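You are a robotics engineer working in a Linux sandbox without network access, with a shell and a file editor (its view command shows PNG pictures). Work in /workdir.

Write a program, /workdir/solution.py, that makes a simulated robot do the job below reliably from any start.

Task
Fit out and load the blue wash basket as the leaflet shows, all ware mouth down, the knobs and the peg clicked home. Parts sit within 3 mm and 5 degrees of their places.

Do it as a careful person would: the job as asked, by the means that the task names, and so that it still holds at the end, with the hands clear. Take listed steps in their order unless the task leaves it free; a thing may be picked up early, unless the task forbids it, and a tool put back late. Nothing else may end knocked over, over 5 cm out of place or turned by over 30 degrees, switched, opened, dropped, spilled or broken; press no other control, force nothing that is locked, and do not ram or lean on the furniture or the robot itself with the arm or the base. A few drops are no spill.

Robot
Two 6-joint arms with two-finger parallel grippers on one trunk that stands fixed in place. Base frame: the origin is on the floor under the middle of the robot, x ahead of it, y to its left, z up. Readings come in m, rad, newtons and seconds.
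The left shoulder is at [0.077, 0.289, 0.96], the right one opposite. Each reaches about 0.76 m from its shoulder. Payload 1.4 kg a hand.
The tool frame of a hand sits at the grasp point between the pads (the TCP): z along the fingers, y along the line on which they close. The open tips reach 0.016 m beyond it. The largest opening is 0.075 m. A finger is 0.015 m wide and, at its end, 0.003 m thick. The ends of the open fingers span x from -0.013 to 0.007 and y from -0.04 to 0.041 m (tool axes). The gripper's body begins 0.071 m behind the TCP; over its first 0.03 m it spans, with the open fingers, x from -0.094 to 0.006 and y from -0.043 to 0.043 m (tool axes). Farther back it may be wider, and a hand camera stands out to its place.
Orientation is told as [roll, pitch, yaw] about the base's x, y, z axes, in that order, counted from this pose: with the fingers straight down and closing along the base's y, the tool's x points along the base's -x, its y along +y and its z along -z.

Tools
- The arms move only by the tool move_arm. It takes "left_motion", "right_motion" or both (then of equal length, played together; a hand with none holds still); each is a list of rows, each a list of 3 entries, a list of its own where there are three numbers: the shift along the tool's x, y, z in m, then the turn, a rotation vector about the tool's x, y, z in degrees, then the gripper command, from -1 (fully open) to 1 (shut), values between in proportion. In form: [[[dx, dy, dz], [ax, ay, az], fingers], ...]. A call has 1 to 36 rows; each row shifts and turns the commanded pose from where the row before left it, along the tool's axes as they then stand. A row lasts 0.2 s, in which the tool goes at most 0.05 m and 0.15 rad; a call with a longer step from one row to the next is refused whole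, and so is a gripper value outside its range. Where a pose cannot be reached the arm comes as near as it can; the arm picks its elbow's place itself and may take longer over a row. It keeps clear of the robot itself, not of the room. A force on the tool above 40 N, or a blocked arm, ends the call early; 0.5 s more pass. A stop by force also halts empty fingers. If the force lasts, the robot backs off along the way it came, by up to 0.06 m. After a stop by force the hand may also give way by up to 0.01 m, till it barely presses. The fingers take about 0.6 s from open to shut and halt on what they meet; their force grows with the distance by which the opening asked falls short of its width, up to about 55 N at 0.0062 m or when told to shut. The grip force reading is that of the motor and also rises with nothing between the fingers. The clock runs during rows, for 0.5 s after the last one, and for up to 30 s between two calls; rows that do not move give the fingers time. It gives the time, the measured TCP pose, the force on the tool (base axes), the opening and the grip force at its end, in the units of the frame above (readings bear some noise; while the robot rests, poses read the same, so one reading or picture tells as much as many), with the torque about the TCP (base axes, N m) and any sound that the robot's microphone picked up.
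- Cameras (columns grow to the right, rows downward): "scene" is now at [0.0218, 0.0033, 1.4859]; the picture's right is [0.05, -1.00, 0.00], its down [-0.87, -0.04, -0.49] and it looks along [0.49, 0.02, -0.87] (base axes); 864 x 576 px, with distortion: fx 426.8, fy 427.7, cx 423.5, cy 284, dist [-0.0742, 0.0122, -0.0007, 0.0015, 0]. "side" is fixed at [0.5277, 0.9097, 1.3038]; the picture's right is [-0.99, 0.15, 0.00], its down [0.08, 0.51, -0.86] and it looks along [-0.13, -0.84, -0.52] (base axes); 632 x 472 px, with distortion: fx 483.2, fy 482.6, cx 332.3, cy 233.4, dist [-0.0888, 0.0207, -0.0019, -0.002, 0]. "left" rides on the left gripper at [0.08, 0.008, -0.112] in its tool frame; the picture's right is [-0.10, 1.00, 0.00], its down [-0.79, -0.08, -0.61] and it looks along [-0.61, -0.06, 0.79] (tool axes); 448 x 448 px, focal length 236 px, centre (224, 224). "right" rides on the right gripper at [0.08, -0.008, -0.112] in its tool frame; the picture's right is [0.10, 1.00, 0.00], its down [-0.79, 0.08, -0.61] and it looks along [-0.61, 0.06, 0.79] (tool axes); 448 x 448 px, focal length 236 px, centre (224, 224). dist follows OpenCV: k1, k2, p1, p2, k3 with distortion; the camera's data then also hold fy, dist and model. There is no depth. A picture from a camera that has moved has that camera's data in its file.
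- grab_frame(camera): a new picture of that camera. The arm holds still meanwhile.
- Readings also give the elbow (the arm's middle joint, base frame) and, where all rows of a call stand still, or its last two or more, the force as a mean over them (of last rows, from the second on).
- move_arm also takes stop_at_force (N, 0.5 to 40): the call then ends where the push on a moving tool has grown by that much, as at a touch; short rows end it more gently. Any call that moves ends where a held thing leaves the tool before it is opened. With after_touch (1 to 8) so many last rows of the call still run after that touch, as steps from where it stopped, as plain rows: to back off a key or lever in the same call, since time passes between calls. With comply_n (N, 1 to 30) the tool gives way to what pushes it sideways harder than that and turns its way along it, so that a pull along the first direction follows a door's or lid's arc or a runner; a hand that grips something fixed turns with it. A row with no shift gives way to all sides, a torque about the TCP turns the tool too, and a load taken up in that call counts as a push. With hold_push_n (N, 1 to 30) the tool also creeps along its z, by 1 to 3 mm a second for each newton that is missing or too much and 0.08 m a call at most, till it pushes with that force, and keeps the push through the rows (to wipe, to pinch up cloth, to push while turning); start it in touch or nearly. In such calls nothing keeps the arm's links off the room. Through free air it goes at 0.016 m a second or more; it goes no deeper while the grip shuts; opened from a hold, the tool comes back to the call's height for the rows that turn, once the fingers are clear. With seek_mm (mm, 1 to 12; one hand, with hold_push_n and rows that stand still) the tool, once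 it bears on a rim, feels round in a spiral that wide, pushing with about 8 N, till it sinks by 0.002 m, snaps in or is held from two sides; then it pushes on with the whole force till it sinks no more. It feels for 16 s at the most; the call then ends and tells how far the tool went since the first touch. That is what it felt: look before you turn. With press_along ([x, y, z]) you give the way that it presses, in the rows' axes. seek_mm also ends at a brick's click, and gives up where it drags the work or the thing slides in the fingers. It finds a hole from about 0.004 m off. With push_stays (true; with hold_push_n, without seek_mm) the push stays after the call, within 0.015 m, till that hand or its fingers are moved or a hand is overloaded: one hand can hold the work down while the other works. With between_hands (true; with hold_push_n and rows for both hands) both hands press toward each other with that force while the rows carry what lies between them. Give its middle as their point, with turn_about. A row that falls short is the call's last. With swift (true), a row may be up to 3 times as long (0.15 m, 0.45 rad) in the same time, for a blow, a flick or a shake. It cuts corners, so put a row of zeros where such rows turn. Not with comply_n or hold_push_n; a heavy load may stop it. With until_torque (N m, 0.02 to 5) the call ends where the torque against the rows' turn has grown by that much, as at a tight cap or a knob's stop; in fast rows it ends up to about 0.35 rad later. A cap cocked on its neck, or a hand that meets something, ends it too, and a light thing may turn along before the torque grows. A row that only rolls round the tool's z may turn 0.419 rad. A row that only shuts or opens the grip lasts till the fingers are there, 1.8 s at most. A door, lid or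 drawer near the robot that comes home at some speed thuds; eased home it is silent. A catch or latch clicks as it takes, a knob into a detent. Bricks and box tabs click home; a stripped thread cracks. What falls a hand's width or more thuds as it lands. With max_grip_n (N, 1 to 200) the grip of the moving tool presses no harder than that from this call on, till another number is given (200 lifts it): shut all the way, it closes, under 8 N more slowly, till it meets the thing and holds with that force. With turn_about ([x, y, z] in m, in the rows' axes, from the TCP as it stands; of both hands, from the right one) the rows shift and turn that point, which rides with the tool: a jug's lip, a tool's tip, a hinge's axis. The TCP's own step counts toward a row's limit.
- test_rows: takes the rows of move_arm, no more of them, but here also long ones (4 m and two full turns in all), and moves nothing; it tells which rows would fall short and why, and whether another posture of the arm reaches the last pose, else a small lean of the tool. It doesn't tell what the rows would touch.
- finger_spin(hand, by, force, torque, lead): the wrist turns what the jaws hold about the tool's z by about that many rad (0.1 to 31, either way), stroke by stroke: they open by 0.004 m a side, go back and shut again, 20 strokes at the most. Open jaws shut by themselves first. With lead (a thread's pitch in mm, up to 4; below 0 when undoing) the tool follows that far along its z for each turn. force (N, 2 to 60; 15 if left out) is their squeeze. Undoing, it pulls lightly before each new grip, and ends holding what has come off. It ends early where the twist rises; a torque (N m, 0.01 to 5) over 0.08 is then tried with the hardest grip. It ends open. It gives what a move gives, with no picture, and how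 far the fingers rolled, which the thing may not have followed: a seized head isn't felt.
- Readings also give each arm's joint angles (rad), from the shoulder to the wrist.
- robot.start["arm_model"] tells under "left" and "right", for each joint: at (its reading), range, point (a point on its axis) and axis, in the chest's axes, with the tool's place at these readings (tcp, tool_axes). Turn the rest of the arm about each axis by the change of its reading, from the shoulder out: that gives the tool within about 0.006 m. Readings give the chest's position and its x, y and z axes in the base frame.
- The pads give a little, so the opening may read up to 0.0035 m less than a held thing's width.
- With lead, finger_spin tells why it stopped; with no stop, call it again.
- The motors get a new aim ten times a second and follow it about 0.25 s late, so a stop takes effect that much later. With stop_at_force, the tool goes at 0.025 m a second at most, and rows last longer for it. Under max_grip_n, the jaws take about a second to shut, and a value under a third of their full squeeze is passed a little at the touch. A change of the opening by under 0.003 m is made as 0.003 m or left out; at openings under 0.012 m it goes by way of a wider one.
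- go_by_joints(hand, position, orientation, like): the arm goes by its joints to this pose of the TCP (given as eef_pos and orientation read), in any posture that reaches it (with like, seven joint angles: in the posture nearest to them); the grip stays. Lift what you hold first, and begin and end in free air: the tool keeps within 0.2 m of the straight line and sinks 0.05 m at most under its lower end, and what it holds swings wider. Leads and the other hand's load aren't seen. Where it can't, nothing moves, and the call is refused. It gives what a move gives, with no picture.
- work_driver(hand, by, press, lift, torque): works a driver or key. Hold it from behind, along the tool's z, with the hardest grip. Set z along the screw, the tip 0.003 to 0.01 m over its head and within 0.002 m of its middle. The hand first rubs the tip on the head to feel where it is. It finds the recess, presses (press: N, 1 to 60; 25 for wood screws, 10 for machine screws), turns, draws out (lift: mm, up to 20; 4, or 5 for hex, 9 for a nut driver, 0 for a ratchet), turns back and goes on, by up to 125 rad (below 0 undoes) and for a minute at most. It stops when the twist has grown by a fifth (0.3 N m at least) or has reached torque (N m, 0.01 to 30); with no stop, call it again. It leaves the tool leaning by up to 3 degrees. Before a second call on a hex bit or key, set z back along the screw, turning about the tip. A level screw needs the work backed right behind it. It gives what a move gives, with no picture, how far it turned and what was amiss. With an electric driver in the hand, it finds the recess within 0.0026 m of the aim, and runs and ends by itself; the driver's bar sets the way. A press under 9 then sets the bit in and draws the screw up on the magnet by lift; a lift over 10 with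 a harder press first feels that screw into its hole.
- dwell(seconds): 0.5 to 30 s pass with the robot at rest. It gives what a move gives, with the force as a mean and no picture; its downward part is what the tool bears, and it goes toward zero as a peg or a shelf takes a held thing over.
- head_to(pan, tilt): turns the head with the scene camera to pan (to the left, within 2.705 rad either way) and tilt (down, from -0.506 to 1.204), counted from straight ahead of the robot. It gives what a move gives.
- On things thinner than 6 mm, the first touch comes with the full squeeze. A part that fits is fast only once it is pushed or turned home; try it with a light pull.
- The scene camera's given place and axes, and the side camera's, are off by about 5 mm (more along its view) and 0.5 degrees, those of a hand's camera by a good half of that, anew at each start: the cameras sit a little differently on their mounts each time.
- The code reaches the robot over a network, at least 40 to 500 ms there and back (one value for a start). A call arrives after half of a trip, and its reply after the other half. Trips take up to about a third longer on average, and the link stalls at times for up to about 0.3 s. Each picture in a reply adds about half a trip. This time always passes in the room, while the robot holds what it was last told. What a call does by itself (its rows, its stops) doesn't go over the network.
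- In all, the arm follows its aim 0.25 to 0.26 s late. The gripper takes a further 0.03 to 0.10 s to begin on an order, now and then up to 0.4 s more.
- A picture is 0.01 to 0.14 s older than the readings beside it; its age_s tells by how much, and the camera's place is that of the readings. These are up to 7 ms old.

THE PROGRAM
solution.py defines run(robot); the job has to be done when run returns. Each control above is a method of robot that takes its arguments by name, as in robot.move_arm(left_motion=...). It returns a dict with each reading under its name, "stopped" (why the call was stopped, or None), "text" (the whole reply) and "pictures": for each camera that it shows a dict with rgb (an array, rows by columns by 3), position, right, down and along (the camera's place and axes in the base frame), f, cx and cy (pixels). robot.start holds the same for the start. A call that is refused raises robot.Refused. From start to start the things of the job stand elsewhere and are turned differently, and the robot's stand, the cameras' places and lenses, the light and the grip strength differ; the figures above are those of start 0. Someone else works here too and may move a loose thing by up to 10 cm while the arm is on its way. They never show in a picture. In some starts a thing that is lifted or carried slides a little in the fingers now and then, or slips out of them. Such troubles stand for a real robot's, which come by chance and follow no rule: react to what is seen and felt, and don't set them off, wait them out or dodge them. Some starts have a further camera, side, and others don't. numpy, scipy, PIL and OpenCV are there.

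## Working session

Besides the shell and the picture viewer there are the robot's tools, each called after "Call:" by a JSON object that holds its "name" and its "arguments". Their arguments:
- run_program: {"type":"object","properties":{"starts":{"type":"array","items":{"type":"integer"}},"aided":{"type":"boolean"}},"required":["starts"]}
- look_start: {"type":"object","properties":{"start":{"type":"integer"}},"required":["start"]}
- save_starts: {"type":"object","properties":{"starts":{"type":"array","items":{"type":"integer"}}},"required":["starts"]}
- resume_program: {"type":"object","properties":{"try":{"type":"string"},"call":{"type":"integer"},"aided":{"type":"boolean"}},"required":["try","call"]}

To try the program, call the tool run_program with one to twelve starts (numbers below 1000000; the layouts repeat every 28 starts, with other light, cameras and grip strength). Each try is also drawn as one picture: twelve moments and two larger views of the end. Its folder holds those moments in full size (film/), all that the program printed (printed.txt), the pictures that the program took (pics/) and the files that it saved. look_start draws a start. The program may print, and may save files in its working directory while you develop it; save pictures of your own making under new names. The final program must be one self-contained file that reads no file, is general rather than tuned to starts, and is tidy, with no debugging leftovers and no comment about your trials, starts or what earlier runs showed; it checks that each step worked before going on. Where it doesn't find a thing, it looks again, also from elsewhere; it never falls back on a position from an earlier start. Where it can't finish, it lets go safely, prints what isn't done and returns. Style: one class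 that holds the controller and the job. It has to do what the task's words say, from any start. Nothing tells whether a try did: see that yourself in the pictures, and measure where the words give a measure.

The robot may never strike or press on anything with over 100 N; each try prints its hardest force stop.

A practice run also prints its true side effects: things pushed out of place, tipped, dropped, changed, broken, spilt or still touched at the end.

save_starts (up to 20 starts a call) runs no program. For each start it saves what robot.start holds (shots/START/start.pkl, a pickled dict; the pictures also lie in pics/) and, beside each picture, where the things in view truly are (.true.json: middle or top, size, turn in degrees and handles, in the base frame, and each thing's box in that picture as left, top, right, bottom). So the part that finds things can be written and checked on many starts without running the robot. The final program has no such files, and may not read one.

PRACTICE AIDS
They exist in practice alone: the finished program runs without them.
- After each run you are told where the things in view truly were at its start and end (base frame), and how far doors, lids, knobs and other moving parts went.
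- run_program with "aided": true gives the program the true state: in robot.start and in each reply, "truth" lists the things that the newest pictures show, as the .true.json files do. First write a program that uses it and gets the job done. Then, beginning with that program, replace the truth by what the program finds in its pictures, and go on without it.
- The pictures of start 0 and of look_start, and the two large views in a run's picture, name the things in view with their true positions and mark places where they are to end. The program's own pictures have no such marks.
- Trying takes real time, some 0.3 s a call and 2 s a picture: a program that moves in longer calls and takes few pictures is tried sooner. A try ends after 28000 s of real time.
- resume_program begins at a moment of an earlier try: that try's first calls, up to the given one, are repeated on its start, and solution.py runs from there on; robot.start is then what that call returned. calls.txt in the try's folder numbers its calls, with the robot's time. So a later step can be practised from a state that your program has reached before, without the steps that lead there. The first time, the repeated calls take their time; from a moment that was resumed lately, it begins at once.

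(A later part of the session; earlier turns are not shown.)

```bash
cd /workdir; cat src/f_control.py src/g_plan.py
```

```text
# ---------------------------------------------------------------- controller and job

FRICTION = rad([0.15, 0.85, 0.5, 0.4, 0.33, 0.35])
BACKLASH = rad([0.15, 0.04, 0.04, 0.03, 0.04, 0.1])
STIFFNESS = np.array([80, 80, 80, 11, 10, 10])
ARM_SPREAD = np.r_[rad([0.6, 0.6, 1.0, 3.0, 1.8, 2.2]), 0.012, 0.006, 0.004]
LOOK_NOISE, NO_DOUBT = doubt(0.0007, rad(0.15)), np.zeros((6, 6))
HOVER, ARM_GAP, BLOCKED = 0.05, 0.055, 100
POKES = np.vstack([np.zeros((2, 2)), 0.002 * circle(6)[:, :2], 0.004 * circle(10)[:, :2]])
PARKED = {"left": pose([0.24, 0.36, 1.06], tool_axes(0, rad(30))), "right": pose([0.24, -0.3, 1.06], tool_axes(0, rad(30)))}


class BasketLoader:
    """Drives both arms, keeps track of every part, and does the leaflet's steps in their order."""

    def __init__(self, robot):
        self.robot, self.reply = robot, robot.start
        self.arms = {}
        for hand in SIDE:
            read = self.read_pose(hand)
            self.arms[hand] = Record(
                command=read, q=inverse(hand, read), lag=np.array([-FRICTION, FRICTION]), play=np.zeros(6),
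                synced=False, grip=-1.0, mount=CAMERA_IN_TOOL[hand], mounts=[], local=np.eye(4), looks=0, watching=None)
        # The filter's state: each arm's joint offsets and shift, then the basket's x, y and turn.
        self.state = np.zeros(21)
        self.covariance = np.diag(np.r_[ARM_SPREAD, ARM_SPREAD, 0.002, 0.002, 0.006] ** 2)
        self.parts, self.trays, self.fixtures, self.bounds, self.mirages = [], [], [], [STAND], []
        self.numbers, self.clicks, self.arranged = count(), 0, None

    # ------------------------------------------------------------ where things are

    def read_pose(self, hand):
        turn = Rotation.from_euler("xyz", self.reply[hand + "_orientation"]).as_matrix()
        return pose(self.reply[hand + "_eef_pos"], turn @ FINGERS_DOWN)

    def errors(self, hand, state=None):
        own = (self.state if state is None else state)[0 if hand == "left" else 9:]
        return own[:6], own[6:9]

    def modelled_pose(self, hand, q, state=None):
        offsets, shift = self.errors(hand, state)
        return shifted(forward(hand, q - self.arms[hand].play + offsets), shift)

    def tool(self, hand):
        arm = self.arms[hand]
        return self.modelled_pose(hand, arm.q) @ arm.local

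    def joints(self, hand, T):
        """The joint angles, as they would read, that put the tool truly at T; None when out of reach."""
        offsets, shift = self.errors(hand)
        q = inverse(hand, shifted(T @ inv(self.arms[hand].local), -shift))
        return None if q is None else q - offsets

    def opening(self, hand):
        return self.reply[hand + "_grip_width"]

    def basket(self, state=None):
        x, y, turn = (self.state if state is None else state)[18:]
        return pose([x, y, TABLE], rz(turn))

    def frame(self, name):
        """A part's pose is kept in the frame of what carries it: the table, the basket or a hand."""
        return np.eye(4) if name == "table" else self.basket() if name == "basket" else self.tool(name)

    def pose_of(self, part):
        return self.frame(part.frame) @ part.T

    def over_basket(self, point):
        return np.abs(apply(inv(self.basket()), point)[:2]).max() < POST + 0.006

    def set_pose(self, part, T, frame=None):
        part.frame = frame or ("basket" if self.over_basket(T[:3, 3]) else "table")
        part.T = inv(self.frame(part.frame)) @ T

    def held(self, hand):
        return next((part for part in self.parts if part.frame == hand), None)

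    def things(self, *but):
        return [(part.kind.form, self.pose_of(part)) for part in self.parts if part not in but]

    def standing(self, *but):
        """All that stands on the table or the trays."""
        return self.fixtures + [(BASKET, self.basket())] + self.things(*but)

    def obstacles(self, *but):
        return [TABLE_TOP] + self.bounds + self.trays + self.standing(*but)

    def support(self, point):
        """The height of the table, a tray or the basket's floor under the point."""
        probe = np.array([[*point[:2], TABLE + 0.004]])
        return TABLE + TRAY_TOP * (not self.trays or distance(probe, self.trays + [(BASKET, self.basket())])[0] < 0)

    # ------------------------------------------------------------ moving

    def take_joints(self, hand, q):
        arm = self.arms[hand]
        if q is not None:
            arm.play, arm.q = np.clip(arm.play + q - arm.q, -BACKLASH, BACKLASH), q

    def take_reply(self, reply):
        heard = reply["text"].lower().partition("heard")[2]
        self.reply, self.clicks = reply, self.clicks + ("snap" in heard or "click" in heard)
        for hand in SIDE:
            self.take_joints(hand, inverse(hand, self.read_pose(hand)))

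    def sync(self, hand):
        """Gives the arm an absolute aim where it stands, so that its commanded pose is known."""
        arm, place = self.arms[hand], self.read_pose(hand)
        with suppress(self.robot.Refused):
            self.take_reply(self.robot.go_by_joints(
                hand=hand, position=self.reply[hand + "_eef_pos"], orientation=self.reply[hand + "_orientation"],
                like=self.reply[hand + "_joint angles"]))
            arm.command, arm.synced = place, True

    def send(self, hand, commands, **options):
        """Plays a list of commanded poses, one or more rows each. Tells whether all were played."""
        arm, rows, last = self.arms[hand], [], self.arms[hand].command
        for T in commands:
            step = to_vector(inv(last) @ T)
            n = int(max(np.linalg.norm(step[:3]) / 0.048, np.linalg.norm(step[3:]) / 0.145)) + 1
            for i in range(n):
                shift = to_pose(step * i / n)[:3, :3].T @ step[:3] / n
                rows.append([shift.tolist(), np.degrees(step[3:] / n).tolist(), float(arm.grip)])
            last = T
        for i in range(0, len(rows), 36):
            self.take_reply(self.robot.move_arm(**{hand + "_motion": rows[i:i + 36]}, **options))
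            if self.reply["stopped"] or "out of reach" in self.reply["text"]:
                arm.command, arm.synced = self.read_pose(hand), False
                self.arms[OTHER[hand]].synced &= not self.reply["stopped"]
                return False
        arm.command = last
        return True

    def make_way(self, hand):
        """Parks the other hand if it has just kept this one from moving. Tells whether it did."""
        crowded = "the other arm" in self.reply["text"] and not self.held(OTHER[hand])
        if crowded:
            self.park(OTHER[hand])
        return crowded

    def drive(self, hand, path, rest=1, free=True):
        """Follows a path of joint angles, leading each joint by its friction, which it learns in free air."""
        arm = self.arms[hand]
        start, before = arm.q, arm.q - arm.play
        aim = inverse(hand, arm.command)
        aim, way, commands = start.copy() if aim is None else aim, np.zeros(6), []
        for q in path:
            moves = np.abs(q - before) > rad(0.04)
            way[moves] = np.sign(q - before)[moves]
            before = np.where(moves, q, before)
            aim = np.where(way == 0, aim, q + way * BACKLASH + np.where(way > 0, arm.lag[1], arm.lag[0]))
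            commands.append(forward(hand, np.clip(aim, JOINT_LOW, JOINT_HIGH)))
        played = self.send(hand, commands + commands[-1:] * rest)
        if played and free and arm.synced and np.linalg.norm(self.reply[hand + "_wrist_force"]) < 4:
            for j in np.flatnonzero(way):
                side, gain = int(way[j] > 0), 0.35 if abs(arm.q[j] - start[j]) < rad(6) else 0.15
                change = gain * np.clip(aim[j] - arm.q[j] - arm.lag[side, j], -FRICTION[j], FRICTION[j])
                arm.lag[side, j] += change
                arm.lag[1 - side, j] += 0.4 * change
            arm.lag = np.clip(arm.lag, [-2 * FRICTION, -0.2 * FRICTION], [0.2 * FRICTION, 2 * FRICTION])
        return played

    def glide(self, hand, T, speed=0.012, **options):
        """Moves the tool straight to T, by speed metres a row, easing in at the end."""
        now = self.tool(hand)
        step = to_vector(inv(now) @ T)
        n = int(max(np.linalg.norm(step[:3]) / speed, np.linalg.norm(step[3:]) / (6 * speed)) + 0.8)
        shares = [*np.arange(1, n) / n, 1 - 0.3 / n, 1] if n else [1]
        path = [self.joints(hand, now @ to_pose(step * share)) for share in shares]
        if any(q is None for q in path) or np.minimum(path[-1] - JOINT_LOW, JOINT_HIGH - path[-1]).min() < 0:
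            return False
        return self.drive(hand, path, **options) or self.make_way(hand) and self.drive(hand, path[-2:], **options)

    def settle(self, hand, T, points, within):
        """Glides to T, and again till these points of the tool lie that near to where they belong."""
        for _ in range(4):
            if not self.glide(hand, T):
                return False
            off = np.linalg.norm((apply(self.tool(hand), points) - apply(T, points))[:, :2], axis=1).max()
            if off < within:
                break
        return off < within + 0.004

    def push(self, hand, T, point, forces):
        """Keeps the tool at T and bears straight down on a point of it, with each of the forces for a row."""
        q = self.joints(hand, T)
        if q is None:
            return False
        heights = np.array([apply(forward(hand, q + 1e-4 * e), point)[2] for e in np.eye(7, 6)])
        lever = (heights[6] - heights[:6]) / 1e-4
        return self.drive(hand, [q + force * lever / STIFFNESS for force in forces], free=False)

    def route(self, hand, T):
        """The joint path to T that goes up as far as the things on the way need, across, and down."""
        arm, part = self.arms[hand], self.held(hand)
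        ends, goal, routes = (self.tool(hand), T), self.joints(hand, T), []
        for level in np.arange(min(end[2, 3] for end in ends), 1.14, 0.02):
            vias = [self.raised(hand, end, level - end[2, 3]) if level > end[2, 3] else end for end in ends]
            vias = [None if via is None else self.joints(hand, via) for via in vias]
            if goal is None or any(q is None for q in vias):
                continue
            across = [self.modelled_pose(hand, q) for q in [vias[0]] + joint_path(*vias)]
            spheres = self.spheres(hand, across, self.opening(hand), part)
            room, apart = gaps(spheres, self.obstacles(part)).min(), sphere_gaps(spheres, self.other_arm(hand)).min()
            routes.append(Record(room=min(room, 0.018), apart=apart, path=(
                joint_path(arm.q, vias[0], 0.07) + joint_path(*vias) + joint_path(vias[1], goal, 0.06))))
            if room >= 0.018:
                break
        return max(routes, key=lambda route: route.room, default=None)

    def travel(self, hand, T):
        """Goes to T through free air, after the other hand has made way if it has to and can."""
        arm, parking = self.arms[hand], T is PARKED[hand]
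        arm.local, arm.watching = np.eye(4), None
        for _ in range(2):
            if not arm.synced:
                self.sync(hand)
            route = self.route(hand, T)
            if route is None:
                return False
            if route.apart < ARM_GAP and not parking:
                if self.held(OTHER[hand]):
                    return False
                self.park(OTHER[hand])
            if self.drive(hand, route.path):
                return True
            if parking or not self.make_way(hand):
                break
        return False

    def park(self, hand):
        for _ in range(2):
            if np.linalg.norm(self.tool(hand)[:3, 3] - PARKED[hand][:3, 3]) > 0.05:
                self.travel(hand, PARKED[hand])

    def set_fingers(self, hand, opening, **options):
        arm = self.arms[hand]
        grip, arm.grip = arm.grip, np.clip(1 - 2 * opening / FULL_OPENING, -1, 1)
        if grip != arm.grip:
            self.send(hand, [arm.command], **options)

    # ------------------------------------------------------------ planning

    def posture_cost(self, hand, T):
        """How awkward the arm's posture is with the tool at T; infinite when it cannot be had."""
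        q = self.joints(hand, T)
        if q is None:
            return np.inf
        margins = np.minimum(q - JOINT_LOW, JOINT_HIGH - q)
        if margins.min() < 0.06 or q[2] < 0.44:
            return np.inf
        return (3 * max(0, 1 - margins.min() / 0.3) ** 2 + 3 * max(0, (0.9 - q[2]) / 0.4) ** 2
                + 0.25 * q[5] ** 2 + 0.6 * (q[4] - np.pi / 2) ** 2)

    def raised(self, hand, T, height, slant=0.8):
        """T lifted by that height and drawn toward the shoulder as far as the reach needs, or None."""
        inward = unit(np.array([0.06 - T[0, 3], 0.3 * SIDE[hand] - T[1, 3], 0]))
        for pull in np.arange(0, slant * height + 1e-6, 0.003):
            lifted = shifted(T, height * UP + pull * inward)
            if self.posture_cost(hand, lifted) < np.inf:
                return lifted
        return None

    def spheres(self, hand, poses, opening, part=None):
        """For each tool pose, spheres that stand for the hand, the wrist and the part that the hand holds."""
        own, (offsets, shift), spheres = hand_spheres(hand, opening), self.errors(hand), []
        if part:
            own = np.vstack([own, np.c_[apply(part.T, part.kind.surface), np.zeros(len(part.kind.surface))]])
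        for T in poses:
            q = self.joints(hand, T)
            arm = np.zeros((4, 4)) if q is None else arm_spheres(hand, q + offsets) + [*shift, 0]
            spheres.append(np.vstack([np.c_[apply(T, own[:, :3]), own[:, 3]], arm]))
        return np.array(spheres)

    def other_arm(self, hand):
        other = OTHER[hand]
        return self.spheres(other, [self.tool(other)], self.opening(other))[0]

    def holds(self, hand, part, T, grasps, slant):
        """For each grasp, the cost of the best way to hold the part at T with it, and that way's spin.

        The hand comes from above, with at most that slant. A way in which it would touch something costs over BLOCKED.
        """
        kind, solids, best = part.kind, self.bounds + self.standing(part), []
        for G, width in grasps:
            ways = []
            tools = T @ kind.spins @ G
            usable = (tools[:, 2, 2] < -0.4) & (np.abs(tools[:, 2, 1]) < 0.17 + abs(T[2, 2]) * np.hypot(*T[:2, 2]))
            for spin, tool in zip(kind.spins[usable], tools[usable]):
                lean = np.arccos(min(1, -tool[2, 2]))
                cost = self.posture_cost(hand, tool) + (lean / rad(27 + 23 * slant)) ** 2 + 3 * tool[2, 1] ** 2
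                top = self.raised(hand, tool, HOVER, slant) if cost < np.inf else None
                if top is not None:
                    ways.append((cost + 0.3 * self.posture_cost(hand, top) + 6 * max(0, tool[2, 0] - 0.15), spin, tool, top))
            best.append((np.inf, None))
            if ways:
                poses = [X for _, _, tool, top in ways for X in (tool, shifted(tool, (top - tool)[:3, 3] / 2))]
                spheres = self.spheres(hand, poses, width + kind.leeway)
                room, above = (gaps(spheres, group).reshape(-1, 2).min(1) for group in (solids, [TABLE_TOP] + self.trays))
                body = gaps(spheres[::2, FINGER_SPHERES:], [TABLE_TOP, (kind.form, T)] + self.trays + solids)
                room = np.minimum(room, body - 0.003)
                costs = ([way[0] for way in ways] + 5 * np.maximum(0, 1 - room / 0.012) ** 2
                         + 4 * np.maximum(0, 0.5 - above / 0.004) + BLOCKED * ((room < 0) | (above < -0.006)))
                best[-1] = (costs.min(), ways[costs.argmin()][1])
        return best

    def stages(self, part):
        """Free places where the part can be set down, to be taken up again in another way."""
        kind, now = part.kind, self.pose_of(part)
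        if not kind.round:
            return []
        solids, places = self.obstacles(part), []
        if kind in WARE and now[2, 2] > 0.8:
            cells = [self.basket() @ pose([x, y, FLOOR + kind.below]) for x in (-CELL, 0, CELL) for y in (-CELL, 0, CELL)]
            places = [T for T in cells if distance(T[None, :3, 3], self.things(part))[0] > 0.027]
        lying = kind is PEG or now[2, 2] < -0.8
        turns = [rz(a) @ ry(np.pi / 2) for a in rad(np.arange(0, 360, 30))] if lying else [np.eye(3)]
        size, spots = np.linalg.norm(kind.corners[:, :None if lying else 2], axis=1).max(), []
        for x in np.arange(-0.205, 0.1, 0.02):
            for y in np.arange(-0.09, 0.5, 0.02):
                middle = apply(self.trays[0][1], [x, y, 0])
                middle[2] = self.support(middle)
                ring = middle + circle(12) * (size + 0.008)
                room = distance(np.vstack([ring + 0.011 * UP, ring + 0.03 * UP, ring - 0.004 * UP]), solids).reshape(3, -1)
                if (room[:2].min() > 0.0105 and room[2].max() < 0 and np.linalg.norm((middle - now[:3, 3])[:2]) > 0.02
                        and not self.over_basket(middle)):
                    spots.append(middle)
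        spots.sort(key=lambda p: np.hypot(p[0] - 0.36, p[1]))
        for spot in spread_out(spots, 0.05)[:12 if lying else 6]:
            places += [pose(spot + resting_height(kind, turn) * UP, turn) for turn in turns]
        return places

    def plan(self, parts, place):
        """The cheapest next move that brings one of the parts to the place, at once or by way of a stage."""
        def table(part, T, slant=0.05):
            return [way for hand in SIDE for way in self.holds(hand, part, T, kind.grasps, slant)]

        def leg(begin, end):
            costs = [a[0] + b[0] for a, b in zip(begin, end)]
            return min(costs), int(np.argmin(costs))

        kind, moves = parts[0].kind, []
        for part in parts:
            begin = [(cost + 3 * part.tried.count(way), spin) for way, (cost, spin)
                     in enumerate(table(part, self.pose_of(part), 0.05 if part.frame == "basket" else 0.35))]
            end = table(part, self.basket() @ place)
            moves.append((*leg(begin, end), part, begin, end, None))
        if min(move[0] for move in moves) > 7:
            _, _, part, begin, end, _ = min(moves, key=lambda move: min(way[0] for way in move[3]))
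            for T in self.stages(part) if part.stagings < 3 else []:
                middle = table(part, T)
                cost, way = leg(begin, middle)
                moves.append((cost + leg(middle, end)[0] + 2, way, part, begin, end, T))
        cost, way, part, begin, _, stage = min(moves, key=lambda move: move[0])
        if cost > BLOCKED:
            return None
        G, width = kind.grasps[way % len(kind.grasps)]
        return Record(part=part, hand=list(SIDE)[way // len(kind.grasps)], grip=begin[way][1] @ G, width=width, way=way,
                      target=Record(frame="basket", T=place, place=place) if stage is None else self.stage_at(stage),
                      spin=np.eye(4), cost=cost)

    def stage_at(self, T):
        stage = Record(place=None)
        self.set_pose(stage, T)
        return stage
```

```bash
cd /workdir; cat src/h_look.py
```

```text
    # ------------------------------------------------------------ looking

    def look(self, hand):
        """A picture from a hand, placed by the calibrated arm, with the fingers masked out."""
        arm = self.arms[hand]
        view = make_view(self.robot.grab_frame(camera=hand)["pictures"][hand])
        self.take_joints(hand, inverse(hand, view.T @ inv(CAMERA_IN_TOOL[hand])))
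        view.valid[300:] = 0
        view.T, fingers = arm.mount, finger_hulls(self.opening(hand))
        if len(arm.mounts) < 7 and self.opening(hand) > 0.07:
            fit = fit_edges(view, contrast(view, "dark"), lambda T: outline(view, fingers, T, 3),
                            np.eye(4), doubt(0.006, 1e-5), [24, 16, 10, 5, 3, 2], strong=8)
            if fit.score > 0.5:
                arm.mounts.append(arm.mount[:3, 3] - fit.T[:3, 3])
                view.T = arm.mount = pose(np.median(arm.mounts, axis=0), arm.mount[:3, :3])
        view = without(view, fingers, np.eye(4), 2)
        view.T, view.hand, other = self.tool(hand) @ arm.mount, hand, OTHER[hand]
        view = without(view, finger_hulls(self.opening(other)), self.tool(other), 2)
        return without_spheres(view, self.other_arm(hand)[FINGER_SPHERES:])

    def watch(self, hand, part):
        """A picture of a part at the basket from aside, by the hand that is idle; None if the basket is not made out."""
        arm, point = self.arms[hand], self.pose_of(part)[:3, 3]
        if arm.watching is not None and np.linalg.norm(point - arm.watching) < 0.05:
            view = self.look(hand)
        else:
            self.set_fingers(hand, FULL_OPENING)
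            view = self.look_at(hand, 0.6 * point + 0.4 * self.basket()[:3, 3], 0.26 if part.kind.round else 0.31,
                                0, 22, part, aside=True)
            arm.watching = point
        fit = self.match_basket(view)
        if fit is None:
            arm.watching = None
            return None
        if np.linalg.norm((fit.T - self.basket())[:3, 3]) > 0.012 and self.sight_basket(view):
            fit.T = self.basket()
        view.T = self.basket() @ inv(fit.T) @ view.T
        return view

    def look_at(self, hand, point, away, yaw=0.0, tilt=0.0, part=None, aside=False):
        """Brings a hand's camera to a clear view of the point, as near to the wished one as it can, and looks.

        A view from aside leaves the other hand where it is, and crosses that hand's line of sight.
        """
        azimuth, choices, other = np.arctan2(point[1] - 0.3 * SIDE[hand], point[0] - 0.06), [], OTHER[hand]
        screens = self.standing(part) + [(hand_shape(self.opening(other)), self.tool(other))]
        sight = unit(point - (self.tool(other) @ self.arms[other].mount)[:3, 3])
        for more_yaw, lean, farther in product((0, 20, -20, 45, -45, 70, -70, 95, -95), (-10, 0, 10, 20, 30, 38),
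                                               (1, 1.2, 1.5, 2)):
            turn = tool_axes(azimuth + rad(yaw + more_yaw), rad(lean))
            eye = point - turn @ [-0.39, 0, 0.92] * away * farther
            T = pose(eye - turn @ self.arms[hand].mount[:3, 3], turn)
            cost = 0.4 * self.posture_cost(hand, T) + abs(more_yaw) / 30 + abs(lean - tilt) / 15 + 4 * (farther - 1)
            if part and cost < np.inf:
                cost += 8 * hidden(eye, apply(self.pose_of(part), part.kind.surface) + 0.003 * UP, screens).mean()
            choices.append((cost + aside * 4 * (sight @ unit(point - eye)) ** 2, T))

        def clear(T):
            spheres = self.spheres(hand, [T], self.opening(hand), self.held(hand))
            return (gaps(spheres, self.obstacles(self.held(hand)))[0] > (0.02 if self.arms[hand].looks > 1 else 0.04)
                    and (not aside or sphere_gaps(spheres, self.other_arm(hand))[0] > ARM_GAP + 0.02))

        for T in islice((T for cost, T in sorted(choices, key=lambda choice: choice[0]) if cost < np.inf and clear(T)), 6):
            if self.travel(hand, T) or self.reply["stopped"]:
                break
        return self.look(hand)

    def match_basket(self, view):
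        """The basket's fit in a hand's view, or None."""
        B, solids = self.basket(), self.things()
        fit = fit_basket(view, B, doubt(0.004, 0.012), solids)
        if self.arms[view.hand].looks < 2 or fit.score < 0.45 or fit.rim < 0.35:
            other = fit_basket(view, B, doubt(0.02, 0.08), solids, coarse=True)
            fit = other if other.score + other.rim > fit.score + fit.rim + 0.05 else fit
        view.doubt = np.linalg.inv(fit.information + np.linalg.inv(doubt(0.004, 0.012)))
        return fit if fit.score + fit.rim > 0.55 and fit.rim > 0.2 and fit.count > 30 else None

    def sight_basket(self, view):
        """Fits the basket in a hand's view and updates the arm's calibration and the basket's place by it."""
        hand, B, fit = view.hand, self.basket(), self.match_basket(view)
        arm = self.arms[hand]
        if fit is None:
            return False
        if arm.looks > 3:
            jump = to_vector(inv(B) @ fit.T)[[0, 1, 5]]
            self.covariance[18:, 18:] += np.diag(np.square([0.0002, 0.0002, 0.001]) + 0.3 * jump[[1, 0, 2]] ** 2 + 0.3 * jump**2)
        seen = inv(self.tool(hand)) @ fit.T

        def misfit(state):
            return to_vector(inv(self.modelled_pose(hand, arm.q, state)) @ self.basket(state) @ inv(seen))

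        noise = moved_doubt(np.linalg.inv(fit.information + np.eye(6)), seen) + LOOK_NOISE
        state = self.state
        for _ in range(3):
            error = misfit(state)
            H = np.array([misfit(state + 1e-5 * e) - error for e in np.eye(21)]).T / 1e-5
            gain = self.covariance @ H.T @ np.linalg.inv(H @ self.covariance @ H.T + noise)
            state = self.state - gain @ (error + H @ (self.state - state))
        self.state, self.covariance = state, self.covariance - gain @ H @ self.covariance
        arm.local = to_pose(LOOK_NOISE @ np.linalg.solve(noise, misfit(state)))
        arm.looks += 1
        view.T = self.tool(hand) @ arm.mount
        return True

    def sight_part(self, view, part, more_doubt, arm_doubt=NO_DOUBT):
        """Fits a part near where it is thought to be, and corrects its pose, and that of an arm that holds it, by that."""
        T, noise = self.pose_of(part), arm_doubt
        if part.frame not in ("table", view.hand):
            noise = noise + moved_doubt(view.doubt, inv(T) @ self.basket()) + doubt(0.0004, 0.002)
        if part.frame in SIDE:
            loose = doubt([0.005, 0.0005, 0.005], [0.01, 0.12, 0.01], part.T)
        elif part.frame == "basket" and part.kind not in WARE:
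            loose = doubt([0.002, 0.004, 0.006], [0.05, 0.08, 0.05])
        else:
            loose = doubt([0.012, 0.012, 0], [0, 0, 0.12], T)
        fit = track_part(view, part.kind, T, part.covariance + more_doubt + noise, loose, self.standing(part))
        if fit.score < 0.35:
            return False
        pull, own = np.linalg.solve(fit.prior, to_vector(inv(T) @ fit.T)), fit.prior - noise
        step = own @ pull
        part.T = part.T @ to_pose(step)
        part.covariance = own - own @ np.linalg.solve(fit.prior + np.linalg.inv(fit.information + np.eye(6)), own)
        if part.frame in SIDE:
            part.covariance += doubt(0.4 * np.linalg.norm(step[:3]), 0.3 * np.linalg.norm(step[3:]))
            self.arms[part.frame].local = self.arms[part.frame].local @ part.T @ to_pose(arm_doubt @ pull) @ inv(part.T)
        return True

    def scene_views(self):
        """Views of the table from the head, with both hands out of the way."""
        for hand in SIDE:
            self.park(hand)
        for pan, tilt in ((0.1, 1.0), (-0.3, 0.95), (0.45, 0.95)):
            self.robot.head_to(pan=pan, tilt=tilt)
            yield make_view(self.robot.grab_frame(camera="scene")["pictures"]["scene"])

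    def hand_views(self):
        """Views of the table from the hands, for what the head cannot see."""
        for hand, x, y in (("right", -0.15, 0), ("right", 0.03, -0.05), ("right", -0.08, 0.22), ("left", -0.08, 0.28),
                           ("left", -0.1, 0.55), ("left", 0.05, 0.55)):
            yield self.look_at(hand, apply(self.trays[0][1], [x, y, 0]), 0.3)

    def on_table(self, points):
        if not self.trays:
            return (np.abs(points[..., 0] - self.basket()[0, 3]) < 0.27) & (np.abs(points[..., 1] - 0.08) < 0.6)
        x, y = (points - self.trays[0][1][:3, 3])[..., :2].T
        return (x > -0.265) & (x < np.where(y > 0.45, 0.2, 0.125)) & (y > -0.27) & (y < 0.85)

    def collect(self, view, kind, allowed, fallen=False):
        """Adds the parts of that kind that are missed and show in the view. Tells whether all are known now."""
        def unseen(points):
            return allowed(points) & (distance(points, [(KNOB.form, T) for T in self.mirages]) > 0.01)

        while len(self.of_kind(kind)) < len(kind.places):
            fits = find_part(view, kind, self.support, unseen, self.standing(), fallen)
            if not fits or fits[0].rank < (0.33 if kind is KNOB else 0.15):
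                return False
            T = fits[0].T
            part = Record(number=next(self.numbers), kind=kind, place=None, stagings=0, tried=[], clicked=False,
                          examined=not fallen and kind is not KNOB)
            self.set_pose(part, self.at_rest(part, T) if part.examined else T)
            part.covariance = doubt([0.005, 0.005, 0.001], [0.003, 0.003, 0.03], T)
            self.parts.append(part)
        return True

    def at_rest(self, part, T):
        """The pose T made level, and set on the surface under it."""
        return pose([*T[:2, 3], self.support(T[:3, 3]) + resting_height(part.kind, np.eye(3))], rz(yaw_of(T)))

    def of_kind(self, kind):
        return [part for part in self.parts if part.kind is kind]

    def survey(self):
        """Finds the basket, the parts and the trays that these stand on."""
        def by_the_ware(points):
            return np.linalg.norm(points[:, :2] - np.mean([T[:2, 3] for T in ware], axis=0), axis=1) < 0.145

        B = None
        for view in self.scene_views():
            B = find_basket(view) if B is None else B
            if B is None:
                continue
            self.state[18:] = [*B[:2, 3], yaw_of(B)]
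            found = [self.collect(view, kind, self.on_table) for kind in (TASTING_CUP, MILK_POT, *DIVIDERS, GRID)]
            ware = [self.pose_of(part) for part in self.parts if part.kind in WARE]
            if len(ware) >= 4:
                found.append(self.collect(view, SAUCE_POT, by_the_ware))
                self.place_trays()
                found += [self.collect(view, KNOB, self.on_table), self.collect(view, PEG, self.on_table, True)]
                if all(found):
                    break
        return len(self.trays) == 2

    def place_trays(self):
        """The ware stands in three rows of three on its tray, and the dividers side by side in their rack."""
        ware = np.array([self.pose_of(part)[:3, 3] for part in self.parts if part.kind in WARE])
        steps = (ware[:, None] - ware).reshape(-1, 3)
        steps = steps[np.abs(np.linalg.norm(steps, axis=1) - WARE_PITCH) < 0.012]
        turn = rz(np.median(wrap(np.arctan2(steps[:, 1], steps[:, 0]), np.pi / 2)) if len(steps) else 0)
        middle = turn @ np.median(ware @ turn, axis=0)
        self.trays = [(WARE_TRAY, pose([*middle[:2], TABLE], turn))]
        self.bounds = [STAND, (BACKDROP, pose([*middle[:2], TABLE]))]
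        plates = [self.pose_of(part) for part in self.parts if part.kind in DIVIDERS]
        if plates:
            turn = rz(np.median([wrap(yaw_of(T) + np.pi / 2, np.pi) for T in plates]))
            self.trays.append((RACK_TRAY, pose([*np.mean([T[:2, 3] for T in plates], axis=0), TABLE], turn)))
        self.fixtures = [(form, T) for form, (_, T) in zip((PEG_HOLDER, RAILS), self.trays)]

    def search(self, kind):
        """Looks for the missed parts of that kind, from the head and then from the hands."""
        return any(self.collect(view, kind, self.on_table, fallen=True)
                   for view in chain(self.scene_views(), self.hand_views()))

    def find_basket_again(self, hand):
        """Looks for the basket after it was not where it was thought to be."""
        for view in self.scene_views():
            B = find_basket(view, self.basket())
            if B is not None:
                self.move_basket_estimate(B)
                if self.sight_basket(self.look_at(OTHER[hand] if self.held(hand) else hand, B[:3, 3], 0.27)):
                    return True
        return False

    def move_basket_estimate(self, B):
        self.state[18:] = [*B[:2, 3], yaw_of(B)]
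        self.covariance[18:, 18:] += np.diag(np.square([0.01, 0.01, 0.05]))

    def calibrate(self, hand):
        """Learns how an arm's readings are off, from views of the basket in different postures."""
        self.set_fingers(hand, FULL_OPENING)
        for yaw, tilt in ((0, 15), (60, 0), (-60, 10), (0, -5), (0, 32), (30, 10), (-30, 20)):
            view = self.look_at(hand, self.basket()[:3, 3] + 0.02 * UP, 0.27, yaw, tilt)
            if not self.sight_basket(view):
                self.find_basket_again(hand)
            if self.arms[hand].looks >= 5:
                return True
        return self.arms[hand].looks >= 3

    def examine(self, part):
        """Looks at a part from two sides to settle where and how it lies. Forgets it if it is not there."""
        kind, point = part.kind, self.pose_of(part)[:3, 3]
        hand = "left" if point[1] > 0.03 else "right"
        self.set_fingers(hand, FULL_OPENING)
        away = 0.14 + 2 * np.abs(kind.corners).max() ** 1.2
        views = [self.look_at(hand, point, away, yaw, 0, part) for yaw in (-40, 40)]
        solids, best = self.standing(part), (0.9, None)
        for first, second in (views, views[::-1]):
            fits = find_part(first, kind, self.support, lambda points: np.linalg.norm(points - point, axis=1) < 0.06,
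                             solids, fallen=True)
            for fit in fits + [fit_part(first, kind, self.pose_of(part), doubt(0.004, 0.1), 11, solids)]:
                other = fit_part(second, kind, fit.T, fit.covariance + 3 * LOOK_NOISE, 11, solids)
                fit = fit_part(first, kind, other.T, other.covariance + 3 * LOOK_NOISE, 5, solids)
                score = (fit.score * colour_share(first, kind, fit) + other.score * colour_share(second, kind, other)
                         + 0.04 * (other.T[2, 2] > 0.85 and kind is not PEG))
                best = (score, other) if score > best[0] else best
        if best[1] is None:
            self.parts.remove(part)
            self.mirages += [pose(point)] * (not part.tried)
            return False
        T, part.covariance, part.examined = best[1].T, best[1].covariance, True
        if T[2, 2] > 0.98 and abs(self.at_rest(part, T)[2, 3] - T[2, 3]) < 0.005:
            T = self.at_rest(part, T)
            part.covariance = doubt([0.002, 0.002, 0.0005], [0.008, 0.008, 0.02])
        self.set_pose(part, T)
        return True
```

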